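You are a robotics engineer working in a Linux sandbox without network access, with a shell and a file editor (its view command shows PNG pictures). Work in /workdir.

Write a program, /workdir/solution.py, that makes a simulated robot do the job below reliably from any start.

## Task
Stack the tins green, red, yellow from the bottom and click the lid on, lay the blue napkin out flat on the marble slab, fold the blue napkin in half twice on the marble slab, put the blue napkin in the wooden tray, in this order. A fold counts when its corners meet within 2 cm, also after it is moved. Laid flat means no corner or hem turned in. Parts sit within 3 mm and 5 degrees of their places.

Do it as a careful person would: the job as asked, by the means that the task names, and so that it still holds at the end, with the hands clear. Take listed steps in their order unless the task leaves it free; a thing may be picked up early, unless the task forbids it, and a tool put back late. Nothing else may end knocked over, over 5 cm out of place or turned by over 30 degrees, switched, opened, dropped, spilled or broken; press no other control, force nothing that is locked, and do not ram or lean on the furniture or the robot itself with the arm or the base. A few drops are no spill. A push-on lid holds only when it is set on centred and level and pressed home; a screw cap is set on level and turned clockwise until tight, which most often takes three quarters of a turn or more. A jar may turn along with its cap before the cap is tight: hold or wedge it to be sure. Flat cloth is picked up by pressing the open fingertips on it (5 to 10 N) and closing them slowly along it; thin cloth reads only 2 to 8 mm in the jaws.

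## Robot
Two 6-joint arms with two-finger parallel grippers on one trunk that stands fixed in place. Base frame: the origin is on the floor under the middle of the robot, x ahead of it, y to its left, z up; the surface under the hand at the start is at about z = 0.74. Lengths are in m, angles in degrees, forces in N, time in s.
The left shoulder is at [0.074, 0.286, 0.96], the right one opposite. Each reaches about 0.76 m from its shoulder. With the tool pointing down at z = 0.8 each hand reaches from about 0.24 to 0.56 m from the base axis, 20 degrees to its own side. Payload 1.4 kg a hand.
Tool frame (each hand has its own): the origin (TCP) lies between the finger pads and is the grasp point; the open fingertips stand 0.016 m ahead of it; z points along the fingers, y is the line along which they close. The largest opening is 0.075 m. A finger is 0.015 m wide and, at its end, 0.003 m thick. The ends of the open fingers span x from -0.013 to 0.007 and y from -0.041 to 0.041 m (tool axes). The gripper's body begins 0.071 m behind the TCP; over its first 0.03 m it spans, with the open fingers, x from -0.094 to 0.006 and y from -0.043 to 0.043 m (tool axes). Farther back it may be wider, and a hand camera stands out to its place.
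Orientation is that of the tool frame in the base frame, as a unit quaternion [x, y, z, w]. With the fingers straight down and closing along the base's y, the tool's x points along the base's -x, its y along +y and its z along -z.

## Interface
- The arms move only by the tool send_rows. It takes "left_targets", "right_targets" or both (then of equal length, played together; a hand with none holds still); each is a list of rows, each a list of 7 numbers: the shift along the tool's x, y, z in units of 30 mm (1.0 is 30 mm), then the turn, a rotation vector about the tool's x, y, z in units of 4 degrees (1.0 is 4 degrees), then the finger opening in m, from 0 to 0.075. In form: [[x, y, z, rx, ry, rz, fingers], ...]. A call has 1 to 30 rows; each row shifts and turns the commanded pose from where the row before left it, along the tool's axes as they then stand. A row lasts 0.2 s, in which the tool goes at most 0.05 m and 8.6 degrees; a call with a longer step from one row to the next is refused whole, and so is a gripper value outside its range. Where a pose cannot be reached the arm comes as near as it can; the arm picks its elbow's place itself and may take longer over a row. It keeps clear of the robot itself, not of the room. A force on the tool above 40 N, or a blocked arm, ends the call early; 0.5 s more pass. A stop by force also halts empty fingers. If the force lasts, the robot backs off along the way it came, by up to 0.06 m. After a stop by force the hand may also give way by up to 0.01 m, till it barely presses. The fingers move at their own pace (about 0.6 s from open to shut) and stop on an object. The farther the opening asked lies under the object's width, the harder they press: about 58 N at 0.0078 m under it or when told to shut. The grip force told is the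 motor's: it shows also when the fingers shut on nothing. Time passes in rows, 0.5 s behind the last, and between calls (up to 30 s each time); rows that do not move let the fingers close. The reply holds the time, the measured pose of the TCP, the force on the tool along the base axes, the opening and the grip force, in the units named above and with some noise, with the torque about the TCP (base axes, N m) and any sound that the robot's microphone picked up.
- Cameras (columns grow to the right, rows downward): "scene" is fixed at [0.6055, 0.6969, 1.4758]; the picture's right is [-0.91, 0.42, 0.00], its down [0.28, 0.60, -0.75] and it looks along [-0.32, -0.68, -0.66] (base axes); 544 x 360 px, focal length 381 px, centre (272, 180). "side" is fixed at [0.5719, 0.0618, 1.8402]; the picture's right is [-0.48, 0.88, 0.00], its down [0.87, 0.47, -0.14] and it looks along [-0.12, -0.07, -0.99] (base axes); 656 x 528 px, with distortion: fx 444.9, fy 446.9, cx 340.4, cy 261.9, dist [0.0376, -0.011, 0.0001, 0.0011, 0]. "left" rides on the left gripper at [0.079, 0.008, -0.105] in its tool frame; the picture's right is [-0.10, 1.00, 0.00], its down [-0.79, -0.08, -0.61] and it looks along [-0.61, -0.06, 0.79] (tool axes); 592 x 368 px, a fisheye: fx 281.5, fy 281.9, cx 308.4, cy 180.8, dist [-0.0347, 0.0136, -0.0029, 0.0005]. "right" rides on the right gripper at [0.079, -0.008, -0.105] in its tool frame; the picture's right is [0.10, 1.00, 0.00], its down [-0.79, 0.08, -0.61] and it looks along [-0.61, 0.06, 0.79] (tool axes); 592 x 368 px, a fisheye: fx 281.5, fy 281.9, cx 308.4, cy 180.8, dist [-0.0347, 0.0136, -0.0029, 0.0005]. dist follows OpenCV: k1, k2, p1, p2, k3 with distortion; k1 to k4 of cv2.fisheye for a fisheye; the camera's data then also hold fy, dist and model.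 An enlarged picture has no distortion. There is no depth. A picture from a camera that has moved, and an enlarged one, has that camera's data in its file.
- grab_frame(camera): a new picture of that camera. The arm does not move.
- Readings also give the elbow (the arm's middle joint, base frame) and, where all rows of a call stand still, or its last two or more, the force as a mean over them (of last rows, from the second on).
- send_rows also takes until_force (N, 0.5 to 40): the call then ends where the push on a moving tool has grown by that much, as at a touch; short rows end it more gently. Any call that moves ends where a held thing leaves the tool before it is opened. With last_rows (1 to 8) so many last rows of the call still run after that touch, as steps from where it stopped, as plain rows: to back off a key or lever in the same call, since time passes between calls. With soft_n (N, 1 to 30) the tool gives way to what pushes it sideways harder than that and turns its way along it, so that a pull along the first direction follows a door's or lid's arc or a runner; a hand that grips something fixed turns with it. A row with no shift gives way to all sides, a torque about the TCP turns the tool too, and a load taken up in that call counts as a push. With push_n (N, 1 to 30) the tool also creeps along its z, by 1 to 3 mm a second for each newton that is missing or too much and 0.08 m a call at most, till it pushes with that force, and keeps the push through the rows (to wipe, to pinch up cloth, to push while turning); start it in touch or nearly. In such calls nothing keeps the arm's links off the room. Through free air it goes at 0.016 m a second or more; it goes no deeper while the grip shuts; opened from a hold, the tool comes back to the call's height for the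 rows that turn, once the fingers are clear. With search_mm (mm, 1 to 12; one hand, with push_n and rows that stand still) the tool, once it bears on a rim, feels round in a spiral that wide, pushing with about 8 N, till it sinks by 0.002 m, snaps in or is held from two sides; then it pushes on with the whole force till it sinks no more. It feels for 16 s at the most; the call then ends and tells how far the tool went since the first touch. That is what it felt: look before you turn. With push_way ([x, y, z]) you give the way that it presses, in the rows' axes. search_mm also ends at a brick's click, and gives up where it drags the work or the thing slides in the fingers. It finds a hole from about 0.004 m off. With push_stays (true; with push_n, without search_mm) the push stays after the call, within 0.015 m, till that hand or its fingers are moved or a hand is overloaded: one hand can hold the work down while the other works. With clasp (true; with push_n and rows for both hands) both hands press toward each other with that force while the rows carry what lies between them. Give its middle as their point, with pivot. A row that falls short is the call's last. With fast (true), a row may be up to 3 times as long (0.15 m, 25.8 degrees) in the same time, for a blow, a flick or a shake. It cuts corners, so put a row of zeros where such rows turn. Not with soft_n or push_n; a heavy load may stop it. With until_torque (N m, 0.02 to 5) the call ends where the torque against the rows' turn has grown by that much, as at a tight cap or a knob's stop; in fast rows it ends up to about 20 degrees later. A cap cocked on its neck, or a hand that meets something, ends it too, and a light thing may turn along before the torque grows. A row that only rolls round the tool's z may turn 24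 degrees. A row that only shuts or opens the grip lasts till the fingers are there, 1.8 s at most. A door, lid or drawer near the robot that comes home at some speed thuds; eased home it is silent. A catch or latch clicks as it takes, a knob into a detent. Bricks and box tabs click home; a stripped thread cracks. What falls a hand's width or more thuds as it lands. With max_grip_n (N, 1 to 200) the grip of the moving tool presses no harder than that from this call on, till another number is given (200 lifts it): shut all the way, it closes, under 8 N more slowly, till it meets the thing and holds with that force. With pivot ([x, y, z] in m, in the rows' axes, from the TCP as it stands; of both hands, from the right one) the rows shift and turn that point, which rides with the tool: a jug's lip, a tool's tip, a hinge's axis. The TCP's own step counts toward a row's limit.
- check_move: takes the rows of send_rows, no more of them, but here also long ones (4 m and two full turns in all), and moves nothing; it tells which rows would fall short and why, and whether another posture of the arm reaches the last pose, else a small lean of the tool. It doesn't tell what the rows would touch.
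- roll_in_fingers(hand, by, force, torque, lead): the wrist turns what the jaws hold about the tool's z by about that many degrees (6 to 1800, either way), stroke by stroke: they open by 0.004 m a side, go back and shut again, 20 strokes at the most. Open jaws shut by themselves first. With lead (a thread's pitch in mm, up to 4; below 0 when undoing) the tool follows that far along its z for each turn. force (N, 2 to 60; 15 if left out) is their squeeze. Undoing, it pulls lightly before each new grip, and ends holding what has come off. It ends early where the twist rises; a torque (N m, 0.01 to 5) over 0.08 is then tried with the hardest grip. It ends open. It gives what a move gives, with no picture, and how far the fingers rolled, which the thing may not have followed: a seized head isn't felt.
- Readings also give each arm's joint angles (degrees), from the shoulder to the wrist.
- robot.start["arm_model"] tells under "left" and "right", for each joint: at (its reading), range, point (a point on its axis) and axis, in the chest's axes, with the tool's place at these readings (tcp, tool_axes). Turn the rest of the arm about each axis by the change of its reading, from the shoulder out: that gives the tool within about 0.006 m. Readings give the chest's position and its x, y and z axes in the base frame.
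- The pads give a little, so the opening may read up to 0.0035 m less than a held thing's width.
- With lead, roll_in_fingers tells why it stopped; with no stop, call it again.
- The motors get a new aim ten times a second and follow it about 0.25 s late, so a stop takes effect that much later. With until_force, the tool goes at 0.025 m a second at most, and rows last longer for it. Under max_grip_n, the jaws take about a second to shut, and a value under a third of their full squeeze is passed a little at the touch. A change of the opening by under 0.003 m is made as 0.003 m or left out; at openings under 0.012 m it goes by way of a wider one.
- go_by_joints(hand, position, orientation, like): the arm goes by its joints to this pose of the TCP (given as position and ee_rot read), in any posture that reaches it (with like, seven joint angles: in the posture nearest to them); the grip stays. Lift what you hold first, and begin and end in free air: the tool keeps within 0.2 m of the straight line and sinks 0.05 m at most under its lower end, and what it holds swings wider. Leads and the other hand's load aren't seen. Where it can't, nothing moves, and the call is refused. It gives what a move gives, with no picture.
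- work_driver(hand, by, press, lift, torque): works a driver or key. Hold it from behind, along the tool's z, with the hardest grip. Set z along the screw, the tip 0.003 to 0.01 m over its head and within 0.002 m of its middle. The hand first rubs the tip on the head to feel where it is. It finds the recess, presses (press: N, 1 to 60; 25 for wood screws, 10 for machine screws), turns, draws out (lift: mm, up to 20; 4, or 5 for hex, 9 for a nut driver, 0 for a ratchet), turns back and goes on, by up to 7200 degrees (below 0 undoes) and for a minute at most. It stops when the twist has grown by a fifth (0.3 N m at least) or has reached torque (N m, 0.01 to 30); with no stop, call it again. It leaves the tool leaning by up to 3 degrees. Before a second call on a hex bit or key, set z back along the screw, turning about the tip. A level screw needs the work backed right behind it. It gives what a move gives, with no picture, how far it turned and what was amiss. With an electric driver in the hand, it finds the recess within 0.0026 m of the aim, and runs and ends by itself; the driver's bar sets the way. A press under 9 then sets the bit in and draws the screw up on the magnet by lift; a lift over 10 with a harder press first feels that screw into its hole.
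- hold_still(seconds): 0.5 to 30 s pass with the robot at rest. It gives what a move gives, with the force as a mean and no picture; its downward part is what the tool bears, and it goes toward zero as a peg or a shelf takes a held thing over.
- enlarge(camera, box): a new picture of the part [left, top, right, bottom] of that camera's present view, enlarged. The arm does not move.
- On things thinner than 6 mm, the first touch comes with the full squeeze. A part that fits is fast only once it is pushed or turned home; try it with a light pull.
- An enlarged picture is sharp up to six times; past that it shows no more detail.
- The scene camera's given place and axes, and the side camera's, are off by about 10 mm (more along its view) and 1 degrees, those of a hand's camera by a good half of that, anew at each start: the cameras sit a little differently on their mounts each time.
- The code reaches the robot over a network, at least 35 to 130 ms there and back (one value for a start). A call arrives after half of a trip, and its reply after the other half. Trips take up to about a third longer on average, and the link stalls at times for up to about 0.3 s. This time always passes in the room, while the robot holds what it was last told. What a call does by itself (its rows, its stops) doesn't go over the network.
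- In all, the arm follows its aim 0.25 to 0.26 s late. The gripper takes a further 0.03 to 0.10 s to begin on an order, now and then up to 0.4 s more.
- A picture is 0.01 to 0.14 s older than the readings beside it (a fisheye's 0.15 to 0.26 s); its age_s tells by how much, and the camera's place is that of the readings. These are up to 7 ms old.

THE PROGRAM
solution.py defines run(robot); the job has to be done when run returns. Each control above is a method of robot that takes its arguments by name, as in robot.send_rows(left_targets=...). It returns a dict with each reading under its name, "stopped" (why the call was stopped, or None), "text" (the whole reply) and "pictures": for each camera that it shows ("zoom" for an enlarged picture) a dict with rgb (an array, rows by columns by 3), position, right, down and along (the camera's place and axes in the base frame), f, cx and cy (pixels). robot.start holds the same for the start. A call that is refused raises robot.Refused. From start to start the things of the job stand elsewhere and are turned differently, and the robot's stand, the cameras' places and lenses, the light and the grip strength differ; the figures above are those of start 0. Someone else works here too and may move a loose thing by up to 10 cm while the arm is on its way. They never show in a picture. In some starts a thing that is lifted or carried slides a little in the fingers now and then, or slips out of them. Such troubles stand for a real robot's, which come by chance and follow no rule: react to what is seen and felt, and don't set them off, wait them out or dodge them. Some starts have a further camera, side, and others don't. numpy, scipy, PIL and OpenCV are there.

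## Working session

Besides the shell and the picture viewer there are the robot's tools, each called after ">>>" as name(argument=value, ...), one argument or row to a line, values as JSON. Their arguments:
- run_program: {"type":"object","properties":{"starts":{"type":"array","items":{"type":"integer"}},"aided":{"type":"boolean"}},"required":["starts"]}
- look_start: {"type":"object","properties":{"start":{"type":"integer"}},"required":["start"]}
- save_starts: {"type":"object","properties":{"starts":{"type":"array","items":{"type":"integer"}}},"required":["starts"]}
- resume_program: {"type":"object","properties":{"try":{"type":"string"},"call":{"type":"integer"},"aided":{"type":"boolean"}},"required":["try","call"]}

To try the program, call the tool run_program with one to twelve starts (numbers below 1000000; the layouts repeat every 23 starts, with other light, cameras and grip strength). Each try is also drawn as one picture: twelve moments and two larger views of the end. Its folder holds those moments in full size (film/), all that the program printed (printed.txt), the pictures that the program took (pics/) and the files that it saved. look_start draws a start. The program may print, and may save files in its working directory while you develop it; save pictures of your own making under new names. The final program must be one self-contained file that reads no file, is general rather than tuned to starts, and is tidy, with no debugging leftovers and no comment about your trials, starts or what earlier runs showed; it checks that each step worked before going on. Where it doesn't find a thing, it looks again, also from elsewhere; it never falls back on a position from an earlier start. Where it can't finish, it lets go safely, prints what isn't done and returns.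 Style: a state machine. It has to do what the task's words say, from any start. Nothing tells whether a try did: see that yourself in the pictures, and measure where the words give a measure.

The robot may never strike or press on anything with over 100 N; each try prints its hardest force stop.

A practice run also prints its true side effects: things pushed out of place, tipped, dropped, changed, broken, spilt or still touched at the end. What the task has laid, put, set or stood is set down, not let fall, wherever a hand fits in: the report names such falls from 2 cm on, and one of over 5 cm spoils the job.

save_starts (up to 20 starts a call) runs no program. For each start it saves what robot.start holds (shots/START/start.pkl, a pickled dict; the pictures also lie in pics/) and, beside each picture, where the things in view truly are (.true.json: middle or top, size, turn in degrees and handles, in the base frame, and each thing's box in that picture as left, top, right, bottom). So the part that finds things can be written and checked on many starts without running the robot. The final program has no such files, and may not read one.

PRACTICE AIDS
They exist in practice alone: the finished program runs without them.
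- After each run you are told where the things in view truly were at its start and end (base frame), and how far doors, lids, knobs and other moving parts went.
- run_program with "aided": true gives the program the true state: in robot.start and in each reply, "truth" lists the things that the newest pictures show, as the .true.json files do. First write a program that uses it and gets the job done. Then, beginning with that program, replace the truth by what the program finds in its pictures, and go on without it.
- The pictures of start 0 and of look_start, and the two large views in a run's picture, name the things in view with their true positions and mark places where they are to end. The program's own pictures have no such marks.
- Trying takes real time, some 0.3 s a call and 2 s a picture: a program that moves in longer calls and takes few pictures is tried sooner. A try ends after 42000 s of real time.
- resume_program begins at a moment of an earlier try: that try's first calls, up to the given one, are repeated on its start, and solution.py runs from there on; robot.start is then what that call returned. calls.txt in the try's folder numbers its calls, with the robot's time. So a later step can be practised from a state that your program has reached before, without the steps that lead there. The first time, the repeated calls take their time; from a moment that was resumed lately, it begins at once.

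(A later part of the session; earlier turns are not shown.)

View /workdir/view/v.png

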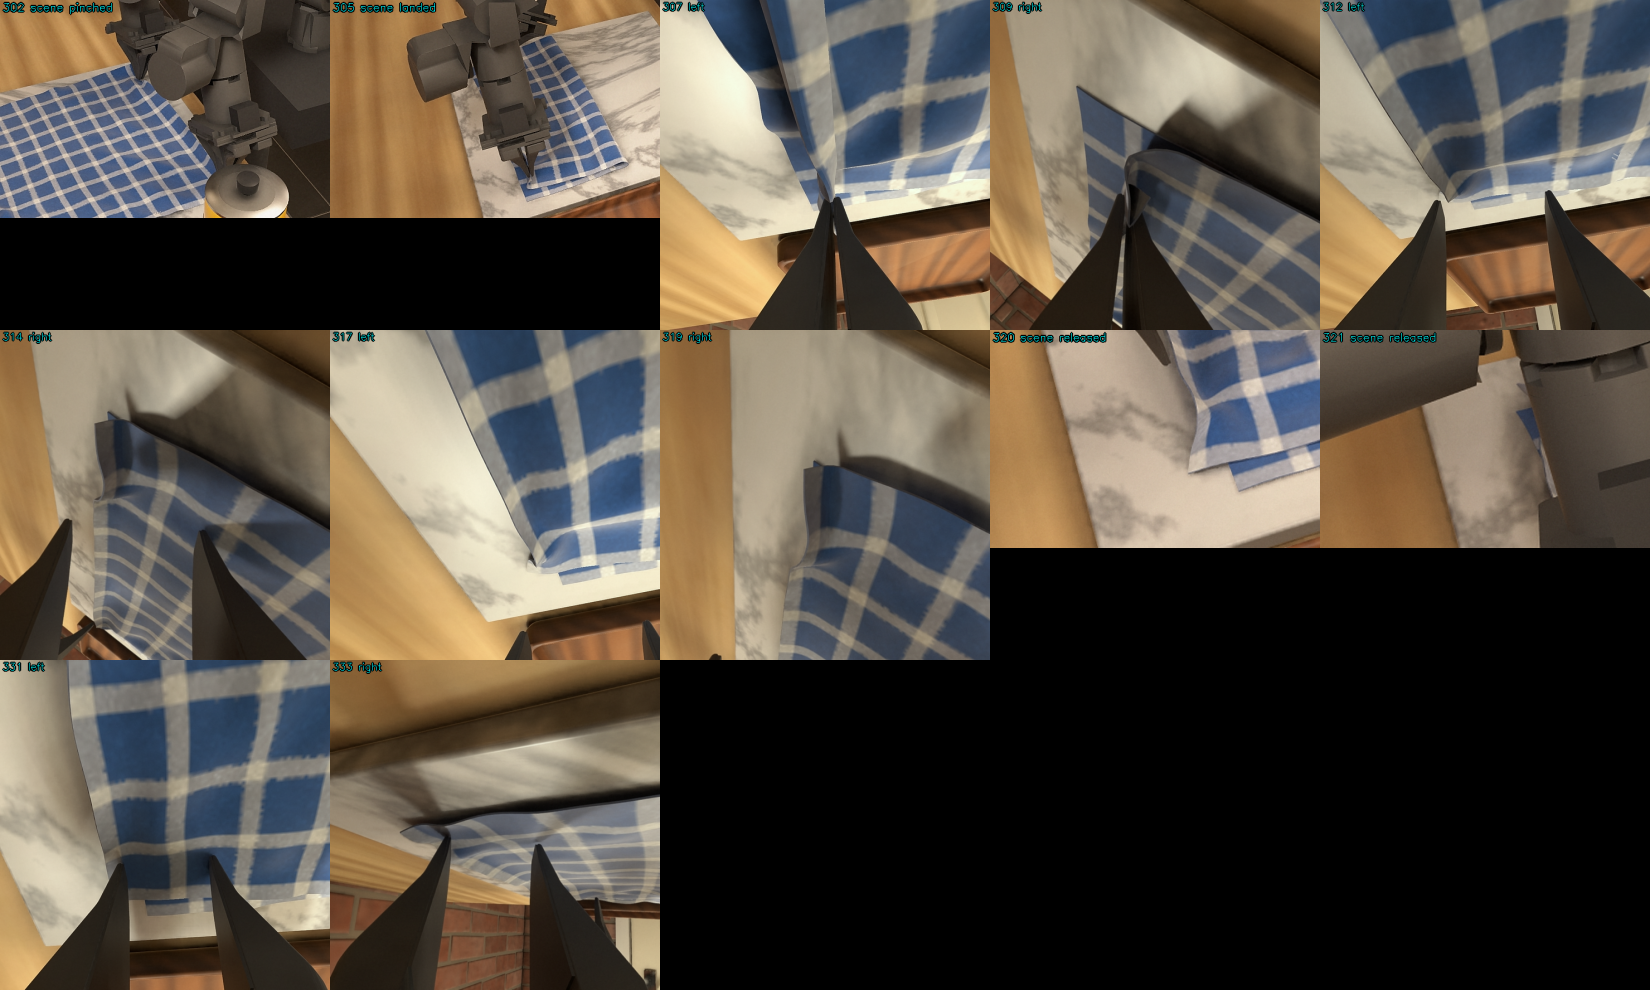

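```bash
cd /workdir && wc -l src/*.py && cat src/a_geometry.py src/b1_view.py src/b3_napkin.py
```

```text
   242 src/a_geometry.py
   180 src/b1_view.py
   117 src/b2_tiffin.py
   130 src/b3_napkin.py
   438 src/c_rig.py
   269 src/d_tiffin.py
   211 src/e_cloth.py
   303 src/e_napkin.py
   124 src/f_job.py
  2014 total
"""Stacks and closes a tiffin, then spreads a napkin, folds it twice and puts it in the tray.

Everything is measured with the hand cameras. The marble slab serves as the target against
which the arms are calibrated, and as the reference in every later picture.
"""
import collections
import contextlib
import itertools
from dataclasses import dataclass

import cv2
import numpy as np
from scipy import ndimage
from scipy.optimize import least_squares
from scipy.spatial.distance import cdist
from scipy.spatial.transform import Rotation

HANDS = ("left", "right")
AHEAD, LEFT, UP = np.eye(3)
FINGERS_DOWN = np.diag([-1.0, 1.0, -1.0])

TABLE_HEIGHT = 0.74
SLAB_SIDE, SLAB_THICKNESS = 0.37, 0.01
MARBLE_TINT = np.array([1.06, 1.0, 0.87])

# A tin is placed by the middle line of its bead, the lid by its outer edge.
RIM_RADIUS, RIM_HEIGHT, BEAD_RADIUS = 0.0428, 0.0445, 0.00175
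LID_RADIUS, LID_HEIGHT, KNOB_HEIGHT = 0.045, 0.0065, 0.0215
TIN_PITCH, LID_PITCH = 0.04, 0.002
SCAN_STEP = 0.00025

NAPKIN_SIDE = 0.31
TRAY_SIDE, TRAY_WALL, TRAY_FLOOR, TRAY_HEIGHT = 0.215, 0.005, 0.005, 0.022

JAW_OPEN = 0.075
TIP_AHEAD = 0.016
JOINT_STIFFNESS = np.array([75.0, 75.0, 75.0, 10.0, 10.0, 10.0])


class Setback(Exception):
    """A step did not work out; the job may look again and retry."""


# ---------------------------------------------------------------- geometry

def norm(v):
    return np.linalg.norm(v, axis=-1)


def unit(v):
    v = np.asarray(v, float)
    return v / np.maximum(norm(v), 1e-12)[..., None]


def turn(rotvec):
    rotvec = np.array(rotvec, float)
    return Rotation.from_rotvec(rotvec.reshape(-1, 3)).as_matrix().reshape(rotvec.shape + (3,))


def rotvec_of(matrix):
    return Rotation.from_matrix(matrix).as_rotvec()


def turn_onto(a, b):
    """The smallest rotation that takes direction a to direction b."""
    a, b = unit(a), unit(b)
    axis = np.cross(a, b)
    return turn(unit(axis) * np.arctan2(norm(axis), a @ b))


def pose(axes, origin):
    origin = np.asarray(origin, float)
    result = np.zeros(np.broadcast_shapes(np.shape(axes)[:-2], origin.shape[:-1]) + (4, 4))
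    result[..., :3, :3], result[..., :3, 3], result[..., 3, 3] = axes, origin, 1
    return result


def small_pose(six):
    return pose(turn(six[3:6]), six[:3])


def inverse(frame):
    back = np.swapaxes(frame[..., :3, :3], -1, -2)
    return pose(back, -(back @ frame[..., :3, 3:])[..., 0])


def apply(frame, points):
    """Points given in a frame, in its parent's axes; a stack of frames gives a stack of point lists."""
    origin = frame[:3, 3] if frame.ndim == 2 else frame[..., None, :3, 3]
    return np.asarray(points, float) @ np.swapaxes(frame[..., :3, :3], -1, -2) + origin


def shifted(frame, shift):
    return pose(frame[..., :3, :3], frame[..., :3, 3] + shift)


def blend(a, b, shares):
    shares = np.asarray(shares)[..., None]
    axes = a[:3, :3] @ turn(shares * rotvec_of(a[:3, :3].T @ b[:3, :3]))
    return pose(axes, a[:3, 3] + shares * (b[:3, 3] - a[:3, 3]))


def gap(a, b):
    """Distance (m) and angle (degrees) between two poses."""
    step = inverse(a) @ b
    return norm(step[..., :3, 3]), np.degrees(norm(rotvec_of(step[..., :3, :3])))


def at_height(xy, z):
    xy = np.asarray(xy, float)[..., :2]
    return np.concatenate([xy, np.broadcast_to(z, xy.shape[:-1])[..., None]], axis=-1)


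def level(v):
    return at_height(v, 0.0)


def heading(angle):
    return np.stack([np.cos(angle), np.sin(angle), np.zeros_like(angle, float)], axis=-1)


def bearing(v):
    return np.arctan2(v[..., 1], v[..., 0])


def wrap(angle, period=2 * np.pi):
    return (angle + period / 2) % period - period / 2


def yawed(angle):
    return turn(np.asarray(angle)[..., None] * UP)


def ring(centre, radius, count=12):
    return centre + radius * heading(np.arange(count) * 2 * np.pi / count)


def disc(centre, radius):
    return np.concatenate([ring(centre, radius), ring(centre, 0.6 * radius, 8), ring(centre, 0.25 * radius, 4)])


def combinations(*ranges):
    return [axis.ravel() for axis in np.meshgrid(*ranges, indexing="ij")]


def hand_pose(tip, yaw, tilt, towards=None):
    """Fingers down at tip, the camera facing yaw, then tilted to point towards a bearing (yaw if none)."""
    axis = np.cross(heading(yaw if towards is None else towards), UP)
    return pose(turn(axis * np.asarray(tilt)[..., None]) @ yawed(yaw) @ FINGERS_DOWN, tip)


@dataclass
class Square:
    """A level square, given by the middle of its top."""
    centre: np.ndarray
    yaw: float
    side: float

    def outward(self, index):
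        return heading(self.yaw + np.asarray(index) * np.pi / 2)

    def outline(self, per_side=1):
        sides, shares = combinations(np.arange(4), np.linspace(-1, 1, per_side, endpoint=False))
        return self.centre + self.side / 2 * (self.outward(sides) + shares[:, None] * self.outward(sides + 1))

    def beyond(self, points):
        """How far points lie outside of the square, seen from above."""
        return np.abs((points - self.centre) @ self.outward([0, 1]).T).max(-1) - self.side / 2


# ---------------------------------------------------------------- arm kinematics

class Chain:
    """One arm up to the point between its fingertips: a turret, three parallel hinges, a yaw and a roll."""

    def __init__(self, model, chest):
        used = [i for i, axis in enumerate(model["axis"]) if norm(axis) > 0.5]
        self.home = np.radians(model["at"])[used]
        self.limits = np.radians(model["range"])[used]
        self.points = apply(chest, model["point"])[used]
        self.axes = unit(np.array(model["axis"])[used] @ chest[:3, :3].T)
        tool_axes = turn(rotvec_of(np.array(model["tool_axes"]).T))
        self.tool = chest @ pose(tool_axes, model["tcp"] + TIP_AHEAD * tool_axes[:, 2])
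        self.foot = self.points[0]
        along = np.linalg.lstsq(np.c_[self.axes[4], -self.axes[5]], self.points[5] - self.points[4], rcond=None)[0]
        self.points[4] = self.points[5] = self.points[5] + along[1] * self.axes[5]
        self.wrist_in_tool = apply(inverse(self.tool), self.points[5])
        outward = unit(np.cross(self.axes[1], UP))
        outward *= np.sign(outward @ (self.points[3] - self.foot))
        flat = np.c_[(self.points - self.foot) @ outward, self.points[:, 2]]
        self.shoulder = flat[1]
        self.lengths = norm(np.diff(flat[1:5], axis=0))
        hinge, last_link = np.cross(outward, UP), unit(self.points[4] - self.points[3])
        natural = [UP, hinge, hinge, hinge, np.cross(last_link, hinge), self.tool[:3, 2]]
        self.signs = np.sign(np.sum(self.axes * natural, axis=1))
        self.zero = self.home - self.signs * self._natural_angles(self.tool)[0]

    def links(self, angles):
        """The motion of each link from its home place."""
        turns = turn(self.axes * (angles - self.home)[..., None])
        steps = pose(turns, self.points - (turns @ self.points[..., None])[..., 0])
        return np.stack(list(itertools.accumulate(np.moveaxis(steps, -3, 0), np.matmul)), axis=-3)

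    def forward(self, angles):
        return self.links(angles)[..., 5, :, :] @ self.tool

    def joints(self, angles):
        """A point on each joint's axis, and the axes."""
        links = self.links(angles)
        turns = links[..., :3, :3]
        return (turns @ self.points[..., None])[..., 0] + links[..., :3, 3], (turns @ self.axes[..., None])[..., 0]

    def torques(self, angles, point, force):
        """The joint torques that exert a force at a point of the hand."""
        points, axes = self.joints(angles)
        return np.sum(np.cross(point[..., None, :] - points, force) * axes, -1)

    def _natural_angles(self, tool):
        x_axis, z_axis = tool[..., :3, 0], tool[..., :3, 2]
        wrist = tool[..., :3, :3] @ self.wrist_in_tool + tool[..., :3, 3]
        swing = bearing(wrist - self.foot)
        outward = heading(swing)
        hinge = np.cross(outward, UP)
        pitch = np.arctan2(z_axis[..., 2], np.sum(z_axis * outward, -1))
        yaw = np.arcsin(np.clip(np.sum(z_axis * hinge, -1), -1, 1))
        yaw_axis = unit(np.cross(z_axis, hinge))
        roll = np.arctan2(np.sum(np.cross(yaw_axis, x_axis) * z_axis, -1), np.sum(yaw_axis * x_axis, -1))
        upper, fore, last = self.lengths
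        reach = norm((wrist - self.foot)[..., :2]) - last * np.cos(pitch) - self.shoulder[0]
        rise = wrist[..., 2] - last * np.sin(pitch) - self.shoulder[1]
        cosine = (reach ** 2 + rise ** 2 - upper ** 2 - fore ** 2) / (2 * upper * fore)
        bend = -np.arccos(np.clip(cosine, -1, 1))
        lift = np.arctan2(rise, reach) - np.arctan2(fore * np.sin(bend), upper + fore * np.cos(bend))
        return np.stack([swing, lift, bend, wrap(pitch - lift - bend), yaw, roll], -1), cosine

    def solve(self, tool):
        """Joint angles for tool poses, and the degrees left to the nearest limit or to a straight elbow."""
        natural, cosine = self._natural_angles(tool)
        angles = self.zero + self.signs * natural
        room = np.minimum(angles - self.limits[:, 0], self.limits[:, 1] - angles).min(-1)
        elbow_room = -natural[..., 2] - np.radians(12) - 3 * np.maximum(cosine - 1, 0)
        return angles, np.degrees(np.minimum(room, elbow_room))


# ---------------------------------------------------------------- pictures

class View:
    """A picture with its lens and the pose from which it was taken."""

    def __init__(self, picture, balance=(1, 1, 1)):
        self.rgb = np.asarray(picture["rgb"] * np.asarray(balance), np.float32)
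        self.glare = 230 * balance[0]
        self.size = np.array(self.rgb.shape[1::-1])
        self.focal = np.array([picture["f"], picture.get("fy", picture["f"])])
        self.centre = np.array([picture["cx"], picture["cy"]]) - 0.5
        self.fisheye = [*picture["dist"][::-1], 1] if picture.get("model") == "fisheye" else None
        axes = np.c_[picture["right"], picture["down"], picture["along"]]
        self.frame = pose(turn(rotvec_of(axes)), picture["position"])
        self.free = np.ones(self.rgb.shape[:2], np.uint8)

    @property
    def eye(self):
        return self.frame[:3, 3]

    def pixels(self, local):
        if self.fisheye is None:
            return local[..., :2] / np.maximum(local[..., 2:], 1e-3) * self.focal + self.centre
        angle = np.arctan2(norm(local[..., :2]), local[..., 2])
        bent = angle * np.polyval(self.fisheye, angle ** 2)
        return unit(local[..., :2]) * bent[..., None] * self.focal + self.centre

    def project(self, points):
        return self.pixels(apply(inverse(self.frame), points))

    def rays(self, pixels):
        """Directions in the camera's axes."""
        plane = (np.asarray(pixels, float) - self.centre) / self.focal
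        if self.fisheye is None:
            return unit(at_height(plane, 1.0))
        angles = np.linspace(0, 1.5, 400)
        angle = np.interp(norm(plane), angles * np.polyval(self.fisheye, angles ** 2), angles)
        return at_height(unit(plane) * np.sin(angle)[..., None], np.cos(angle))

    def read(self, pixels, image=None):
        image = self.rgb if image is None else image
        places = np.clip(pixels, -9, 3e4).astype(np.float32).reshape(-1, pixels.shape[-2], 2)
        return cv2.remap(image, places, None, cv2.INTER_LINEAR).reshape(pixels.shape[:-1] + image.shape[2:])

    def sample(self, points, image=None):
        return self.read(self.project(points), image)

    def shows(self, points):
        return self.sample(points, self.free) > 0

    def cover(self, points):
        """Marks what lies behind the convex body with these corners as hidden."""
        local = apply(inverse(self.frame), points)
        local = local[local[:, 2] > 0.01]
        if len(local) > 2:
            cv2.fillConvexPoly(self.free, cv2.convexHull(self.pixels(local).round().astype(np.int32)), 0)


class Plan:
    """A square grid on a level plane, for looking at pictures from above."""

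    def __init__(self, centre, reach, cell):
        self.cell = cell
        self.origin = np.asarray(centre) - [reach, reach, 0]
        count = int(round(2 * reach / cell)) + 1
        self.points = self.place(np.dstack(np.meshgrid(np.arange(count), np.arange(count))))

    def place(self, cells):
        return self.origin + level(np.asarray(cells) * self.cell)

    def cells(self, points):
        return (points - self.origin)[..., :2] / self.cell

    def best(self, score):
        return self.points[np.unravel_index(np.argmax(score), score.shape)]


def peak_offset(before, peak, after):
    """Where the parabola through three samples has its top, from the middle one."""
    return 0.5 * (before - after) / np.minimum(before - 2 * peak + after, -1e-9)


# ---------------------------------------------------------------- the slab and the fingertips

def looks_like_marble(rgb):
    red, green, blue = np.moveaxis(rgb, -1, 0)
    return (blue > 0.64 * red) & (blue < 1.1 * red) & (green > 105) & (green > 0.8 * red)


def looks_like_wood(rgb):
    red, green, blue = np.moveaxis(rgb, -1, 0)
    return (blue < 0.62 * red) & (red > 70) & (green > 0.58 * red) & (green < 0.95 * red)


def best_square(plan, votes, side):
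    """The square with most votes inside and fewest around it, after its score (1 at best)."""
    best = (-np.inf, None)
    for yaw in np.radians(np.arange(-45, 45, 3)):
        patch = Plan(np.zeros(3), round(0.9 * side / plan.cell) * plan.cell, plan.cell)
        beyond = Square(np.zeros(3), yaw, side).beyond(patch.points)
        inside, around = beyond < 0, (beyond >= 0) & (beyond < 0.08 * side)
        score = cv2.filter2D(votes, -1, (inside / inside.sum() - around / around.sum()) / 2)
        if score.max() > best[0]:
            best = (score.max(), Square(plan.best(score), yaw, side))
    return best


def find_slab(view):
    """The slab's rough place in a view, and how well a marble square on wood fits there."""
    plan = Plan([0.45, 0.0, TABLE_HEIGHT + SLAB_THICKNESS], 0.8, 0.008)
    rgb = view.sample(plan.points)
    return best_square(plan, (looks_like_marble(rgb) * 1.0 - looks_like_wood(rgb)) * view.shows(plan.points), SLAB_SIDE)


def slab_edges(view, slab, doubt):
    """Rays to the slab's top edges, sought within doubt (radians): rows of side number and direction."""
    found = [np.zeros((0, 4))]
    steps = np.arange(-2 * int(doubt * view.focal[0]) - 36, 2 * int(doubt * view.focal[0]) + 37) / 2
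    for side in range(4):
        out, along = slab.outward([side, side + 1])
        edge = slab.centre + slab.side * (out / 2 + np.linspace(-0.475, 0.475, 50)[:, None] * along)
        start = view.project(edge)
        across = unit(view.project(edge + 0.002 * along) - start)[:, ::-1] * [1, -1]
        across *= np.sign(np.sum(across * (view.project(edge + 0.002 * out) - start), 1))[:, None]
        scan = start[:, None] + across[:, None] * steps[:, None]
        rgb = view.read(scan)
        smooth = ndimage.uniform_filter1d(rgb, 8, axis=1)
        fall = -ndimage.gaussian_filter1d(rgb[..., 2], 1.6, axis=1, order=1)
        likely = ((fall > 4) & (fall > np.roll(fall, 1, 1)) & (fall >= np.roll(fall, -1, 1))
                  & np.roll(looks_like_marble(smooth), 8, 1) & np.roll(looks_like_wood(smooth), -26, 1)
                  & (ndimage.minimum_filter1d(view.read(scan, view.free), 25, axis=1) > 0))
        likely[:, :30] = likely[:, -30:] = False
        rows = np.flatnonzero(likely.any(1))
        if len(rows) < 8:
            continue
        at = np.argmax(fall * likely, 1)[rows]
        offset = steps[at] + peak_offset(fall[rows, at - 1], fall[rows, at], fall[rows, at + 1]) / 2
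        rays = view.rays(start[rows] + across[rows] * offset[:, None])
        first, second = np.triu_indices(len(rays), 4)
        in_line = np.abs(unit(np.cross(rays[first], rays[second])) @ rays.T) < 0.0015
        rays = rays[in_line[in_line.sum(1).argmax()]]
        if len(rays) >= 8:
            found.append(np.c_[np.full(len(rays), side), rays])
    return np.concatenate(found)


def edge_misfit(frame, edges, slab):
    """The angles by which edge rays from a camera pose miss the slab's edges, in units of their noise."""
    out, along = slab.outward(edges[:, 0]), slab.outward(edges[:, 0] + 1)
    normals = unit(np.cross(slab.centre + slab.side / 2 * out - frame[:3, 3], along))
    return np.sum(normals * (edges[:, 1:] @ frame[:3, :3].T), 1) / 0.002


def white_balance(views, slab):
    """Gains for the colour channels that give the marble its usual tint."""
    rgb = np.array([view.sample(Plan(slab.centre, 0.12, 0.01).points) for view in views])
    rgb = rgb[looks_like_marble(rgb) & (rgb.max(-1) < 245)]
    return MARBLE_TINT / np.median(rgb / rgb[:, 1:2], axis=0)


def find_fingertips(view, expected):
    """Rays to the two dark fingertips seen against the slab near the expected pixels, or None."""
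    grey = cv2.GaussianBlur(view.rgb.mean(2), (0, 0), 1.0)
    reach = int(0.09 * view.focal[0])
    tips = []
    for column, row in expected.round().astype(int):
        left, top = max(column - reach, 0), max(row - reach, 0)
        patch = grey[top:row + reach, left:column + reach]
        bright, dark = np.percentile(patch, [70, 2])
        if dark > 0.6 * bright:
            return None
        labels, _ = ndimage.label(patch < (bright + dark) / 2)
        rows, columns = np.nonzero(labels == np.bincount(labels[-1], labels[-1] > 0).argmax())
        if rows.min() < 3:
            return None
        end = rows <= rows.min() + 0.008 * view.focal[0]
        tips.append([left + columns[end].mean(), top + rows.min() - 0.5])
    return view.rays(tips)


# ---------------------------------------------------------------- seeing the napkin and the tray

def looks_like_tray(rgb):
    red, green, blue = np.moveaxis(rgb, -1, 0)
    return (green - blue < 0.49 * (red - blue)) & (red > 1.25 * blue) & (green > 0.42 * red) & (red > 40)


def find_tray(view, around):
    """The tray's place near a point, on that level, and how well a reddish square fits there."""
    plan = Plan(around, 0.3, 0.002)
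    rgb = view.sample(plan.points)
    votes = np.where(looks_like_tray(rgb), 1.0, -1.0 * (looks_like_wood(rgb) | looks_like_marble(rgb)))
    return best_square(plan, votes * view.shows(plan.points), TRAY_SIDE)


def blueness(rgb):
    return np.log((rgb[..., 2] + 12) / (rgb[..., 0] + 12))


def morph(mask, operation, radius):
    kernel = cv2.getStructuringElement(cv2.MORPH_ELLIPSE, (2 * radius + 1, 2 * radius + 1))
    return cv2.morphologyEx(mask.astype(np.uint8), operation, kernel) > 0


def weave_of(blue, mask):
    """The local direction of the check, as complex numbers with four times its bearing."""
    down, across = np.gradient(cv2.GaussianBlur(blue.astype(np.float32), (0, 0), 2))
    weights = np.hypot(down, across) * morph(mask, cv2.MORPH_ERODE, 4)
    angles = 4 * np.arctan2(down, across)
    real, imaginary, total = (cv2.GaussianBlur(weights * part, (0, 0), 14) for part in (np.cos(angles), np.sin(angles), 1))
    return (real + 1j * imaginary) / (total + 1e-4)


def fit_line(points, start, end, doubt=0.02):
    """Shifts the ends of a stretch sideways, by about doubt at most, onto the line that most of the points follow."""
    along = unit(level(end - start))
    across = np.cross(UP, along)
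    shares = (points - start) @ along / norm(level(end - start))
    shifts = consensus(np.c_[1 - shares, shares], (points - start) @ across, np.ones(len(points)), np.full(2, doubt), 0.003)
    return np.array([start, end]) + shifts[:, None] * across


class Cloth:
    """The napkin's silhouette on a plan with millimetre cells, pieced together from views."""

    def __init__(self, plan, views):
        self.plan, self.views = plan, views
        shown, blue, stripes = np.zeros((3, *plan.points.shape[:2]), bool)
        for view in views:
            rgb, fresh = view.sample(plan.points), view.shows(plan.points) & ~shown
            tint = cv2.GaussianBlur(blueness(rgb), (0, 0), 1)
            blue |= morph(fresh & (tint > 0.16) & (rgb[..., 2] > rgb[..., 0] + 14), cv2.MORPH_OPEN, 1)
            stripes |= fresh & (tint > -0.115) & (rgb[..., 0] < view.glare)
            shown |= fresh
        stripes = morph(stripes & morph(blue, cv2.MORPH_DILATE, 9), cv2.MORPH_OPEN, 2)
        labels, _ = ndimage.label(ndimage.binary_fill_holes(morph(blue | stripes, cv2.MORPH_CLOSE, 9)))
        self.mask = mask = (labels > 0) & (labels == np.bincount(labels.ravel(), blue.ravel()).argmax())
        self.share = mask.sum() * (plan.cell / NAPKIN_SIDE) ** 2
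        if self.share < 0.03:
            raise Setback("the napkin is not in sight")
        self.centre = plan.points[mask].mean(0)
        self.hidden = plan.points[morph(mask, cv2.MORPH_DILATE, 12) & ~shown][::40]
        columns, rows = cv2.findContours(mask.astype(np.uint8), cv2.RETR_EXTERNAL, cv2.CHAIN_APPROX_NONE)[0][0][::3, 0].T
        border, weave = plan.points[rows, columns], weave_of(blue, mask)[rows, columns]
        inward = unit(np.cross(np.roll(border, -6, 0) - np.roll(border, 6, 0), UP))
        behind, ahead = (unit(level(np.roll(border, steps, 0) - border)) for steps in (12, -12))
        hemness, *leg_fits = (np.real(weave * np.exp(-4j * bearing(way))) for way in (inward, behind, ahead))
        cornerness = np.maximum(np.min(leg_fits, axis=0), 0) * np.cross(behind, ahead)[:, 2]
        in_view = morph(shown, cv2.MORPH_ERODE, 6)[rows, columns]
        if in_view.sum() < 20:
            raise Setback("the napkin's edge is not in sight")
        self.outline, self.inward, self.hemness, self.cornerness = (part[in_view] for part in (border, inward, hemness, cornerness))

    def near_hem(self):
        """The right and left end of the longest straight hem that faces the robot."""
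        facing = (self.inward[:, 0] > 0.6) & (self.hemness > 0.2)
        if facing.sum() >= 20:
            points = self.outline[facing]
            start, end = fit_line(points, *(np.median(points, 0) + [[0, -0.15, 0], [0, 0.15, 0]]), 0.08)
            along = unit(end - start)
            places, offsets = np.array([along, np.cross(along, UP)]) @ (self.outline - start).T
            hem = places[facing & (np.abs(offsets) < 0.012) & (np.abs(self.inward @ along) < 0.4)]
            if len(hem) >= 20:
                places = places[(np.abs(offsets) < 0.015) & (places > hem.min() - 0.025) & (places < hem.max() + 0.025)]
                return start + np.array([[places.min()], [places.max()]]) * along
        return np.array([self.centre, self.centre])

    def corners(self):
        """The corners of the best four-sided figure: near right, far right, far left, near left."""
        box = self.plan.place(cv2.boxPoints(cv2.minAreaRect(self.plan.cells(self.outline).astype(np.float32))))
        box = at_height(box[np.argsort(bearing(box - box.mean(0)))], self.centre[2])
        lines = []
        for start, end in zip(box, np.roll(box, -1, 0)):
            inward = np.cross(UP, unit(end - start))
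            points = self.outline[(self.inward @ inward > 0.8) & ((self.outline - start) @ inward < 0.05)]
            lines.append(np.cross(*at_height(fit_line(points, start, end), 1.0)))
        crossings = np.cross(np.roll(lines, 1, 0), lines)
        return at_height(crossings / crossings[:, 2:], self.centre[2])

    def gaps(self, points):
        """How far points lie from the outline."""
        return cdist(points[:, :2], self.outline[:, :2]).min(1)

    def relief(self, views):
        """How high the cloth stands on the plan, from how its check shifts between views."""
        points, heights, misfits = self.plan.points, np.arange(-0.001, 0.02, 0.001), []
        shown = np.array([view.shows(points) & view.shows(points + heights[-1] * UP) for view in views])
        for height in heights:
            tones = np.array([blueness(view.sample(points + height * UP)) for view in views])
            tones = (ndimage.gaussian_filter(tones, (0, 1, 1)) - ndimage.gaussian_filter(tones, (0, 4, 4))) * shown
            tones /= np.array([tone[seen & self.mask].std() for tone, seen in zip(tones, shown)])[:, None, None]
            spread = ((tones - tones.sum(0) / np.maximum(shown.sum(0), 1)) ** 2 * shown).sum(0)
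            misfits.append(cv2.GaussianBlur(spread, (0, 0), 5) + 10 * abs(height))
        return cv2.GaussianBlur(heights[np.argmin(misfits, axis=0)], (0, 0), 2)

    def creases(self, views):
        """The creases that stand up, highest first: each one's top, the direction of the nearest hem, and the slack along that."""
        relief, corners, creases = self.relief(views), self.corners(), []
        hems, middles = unit(np.roll(corners, 1, 0) - corners), (np.roll(corners, 1, 0) + corners) / 2
        left_over = relief * morph(self.mask, cv2.MORPH_ERODE, 9)
        while left_over.max() > 0.0065:
            top = self.plan.best(left_over)
            along, middle = (part[norm(middles - top).argmin()] for part in (hems, middles))
            spot = top + (np.clip((top - middle) @ along, -0.12, 0.12) - (top - middle) @ along) * along
            flanks = ndimage.map_coordinates(relief, self.plan.cells(spot + np.outer([-0.02, 0.02], along)).T[::-1], order=1)
            creases.append((spot, along, np.clip(2.5 * (left_over.max() - flanks.max()), 0, 0.025)))
            left_over[norm(self.plan.points - top) < 0.035] = 0
        return creases
```

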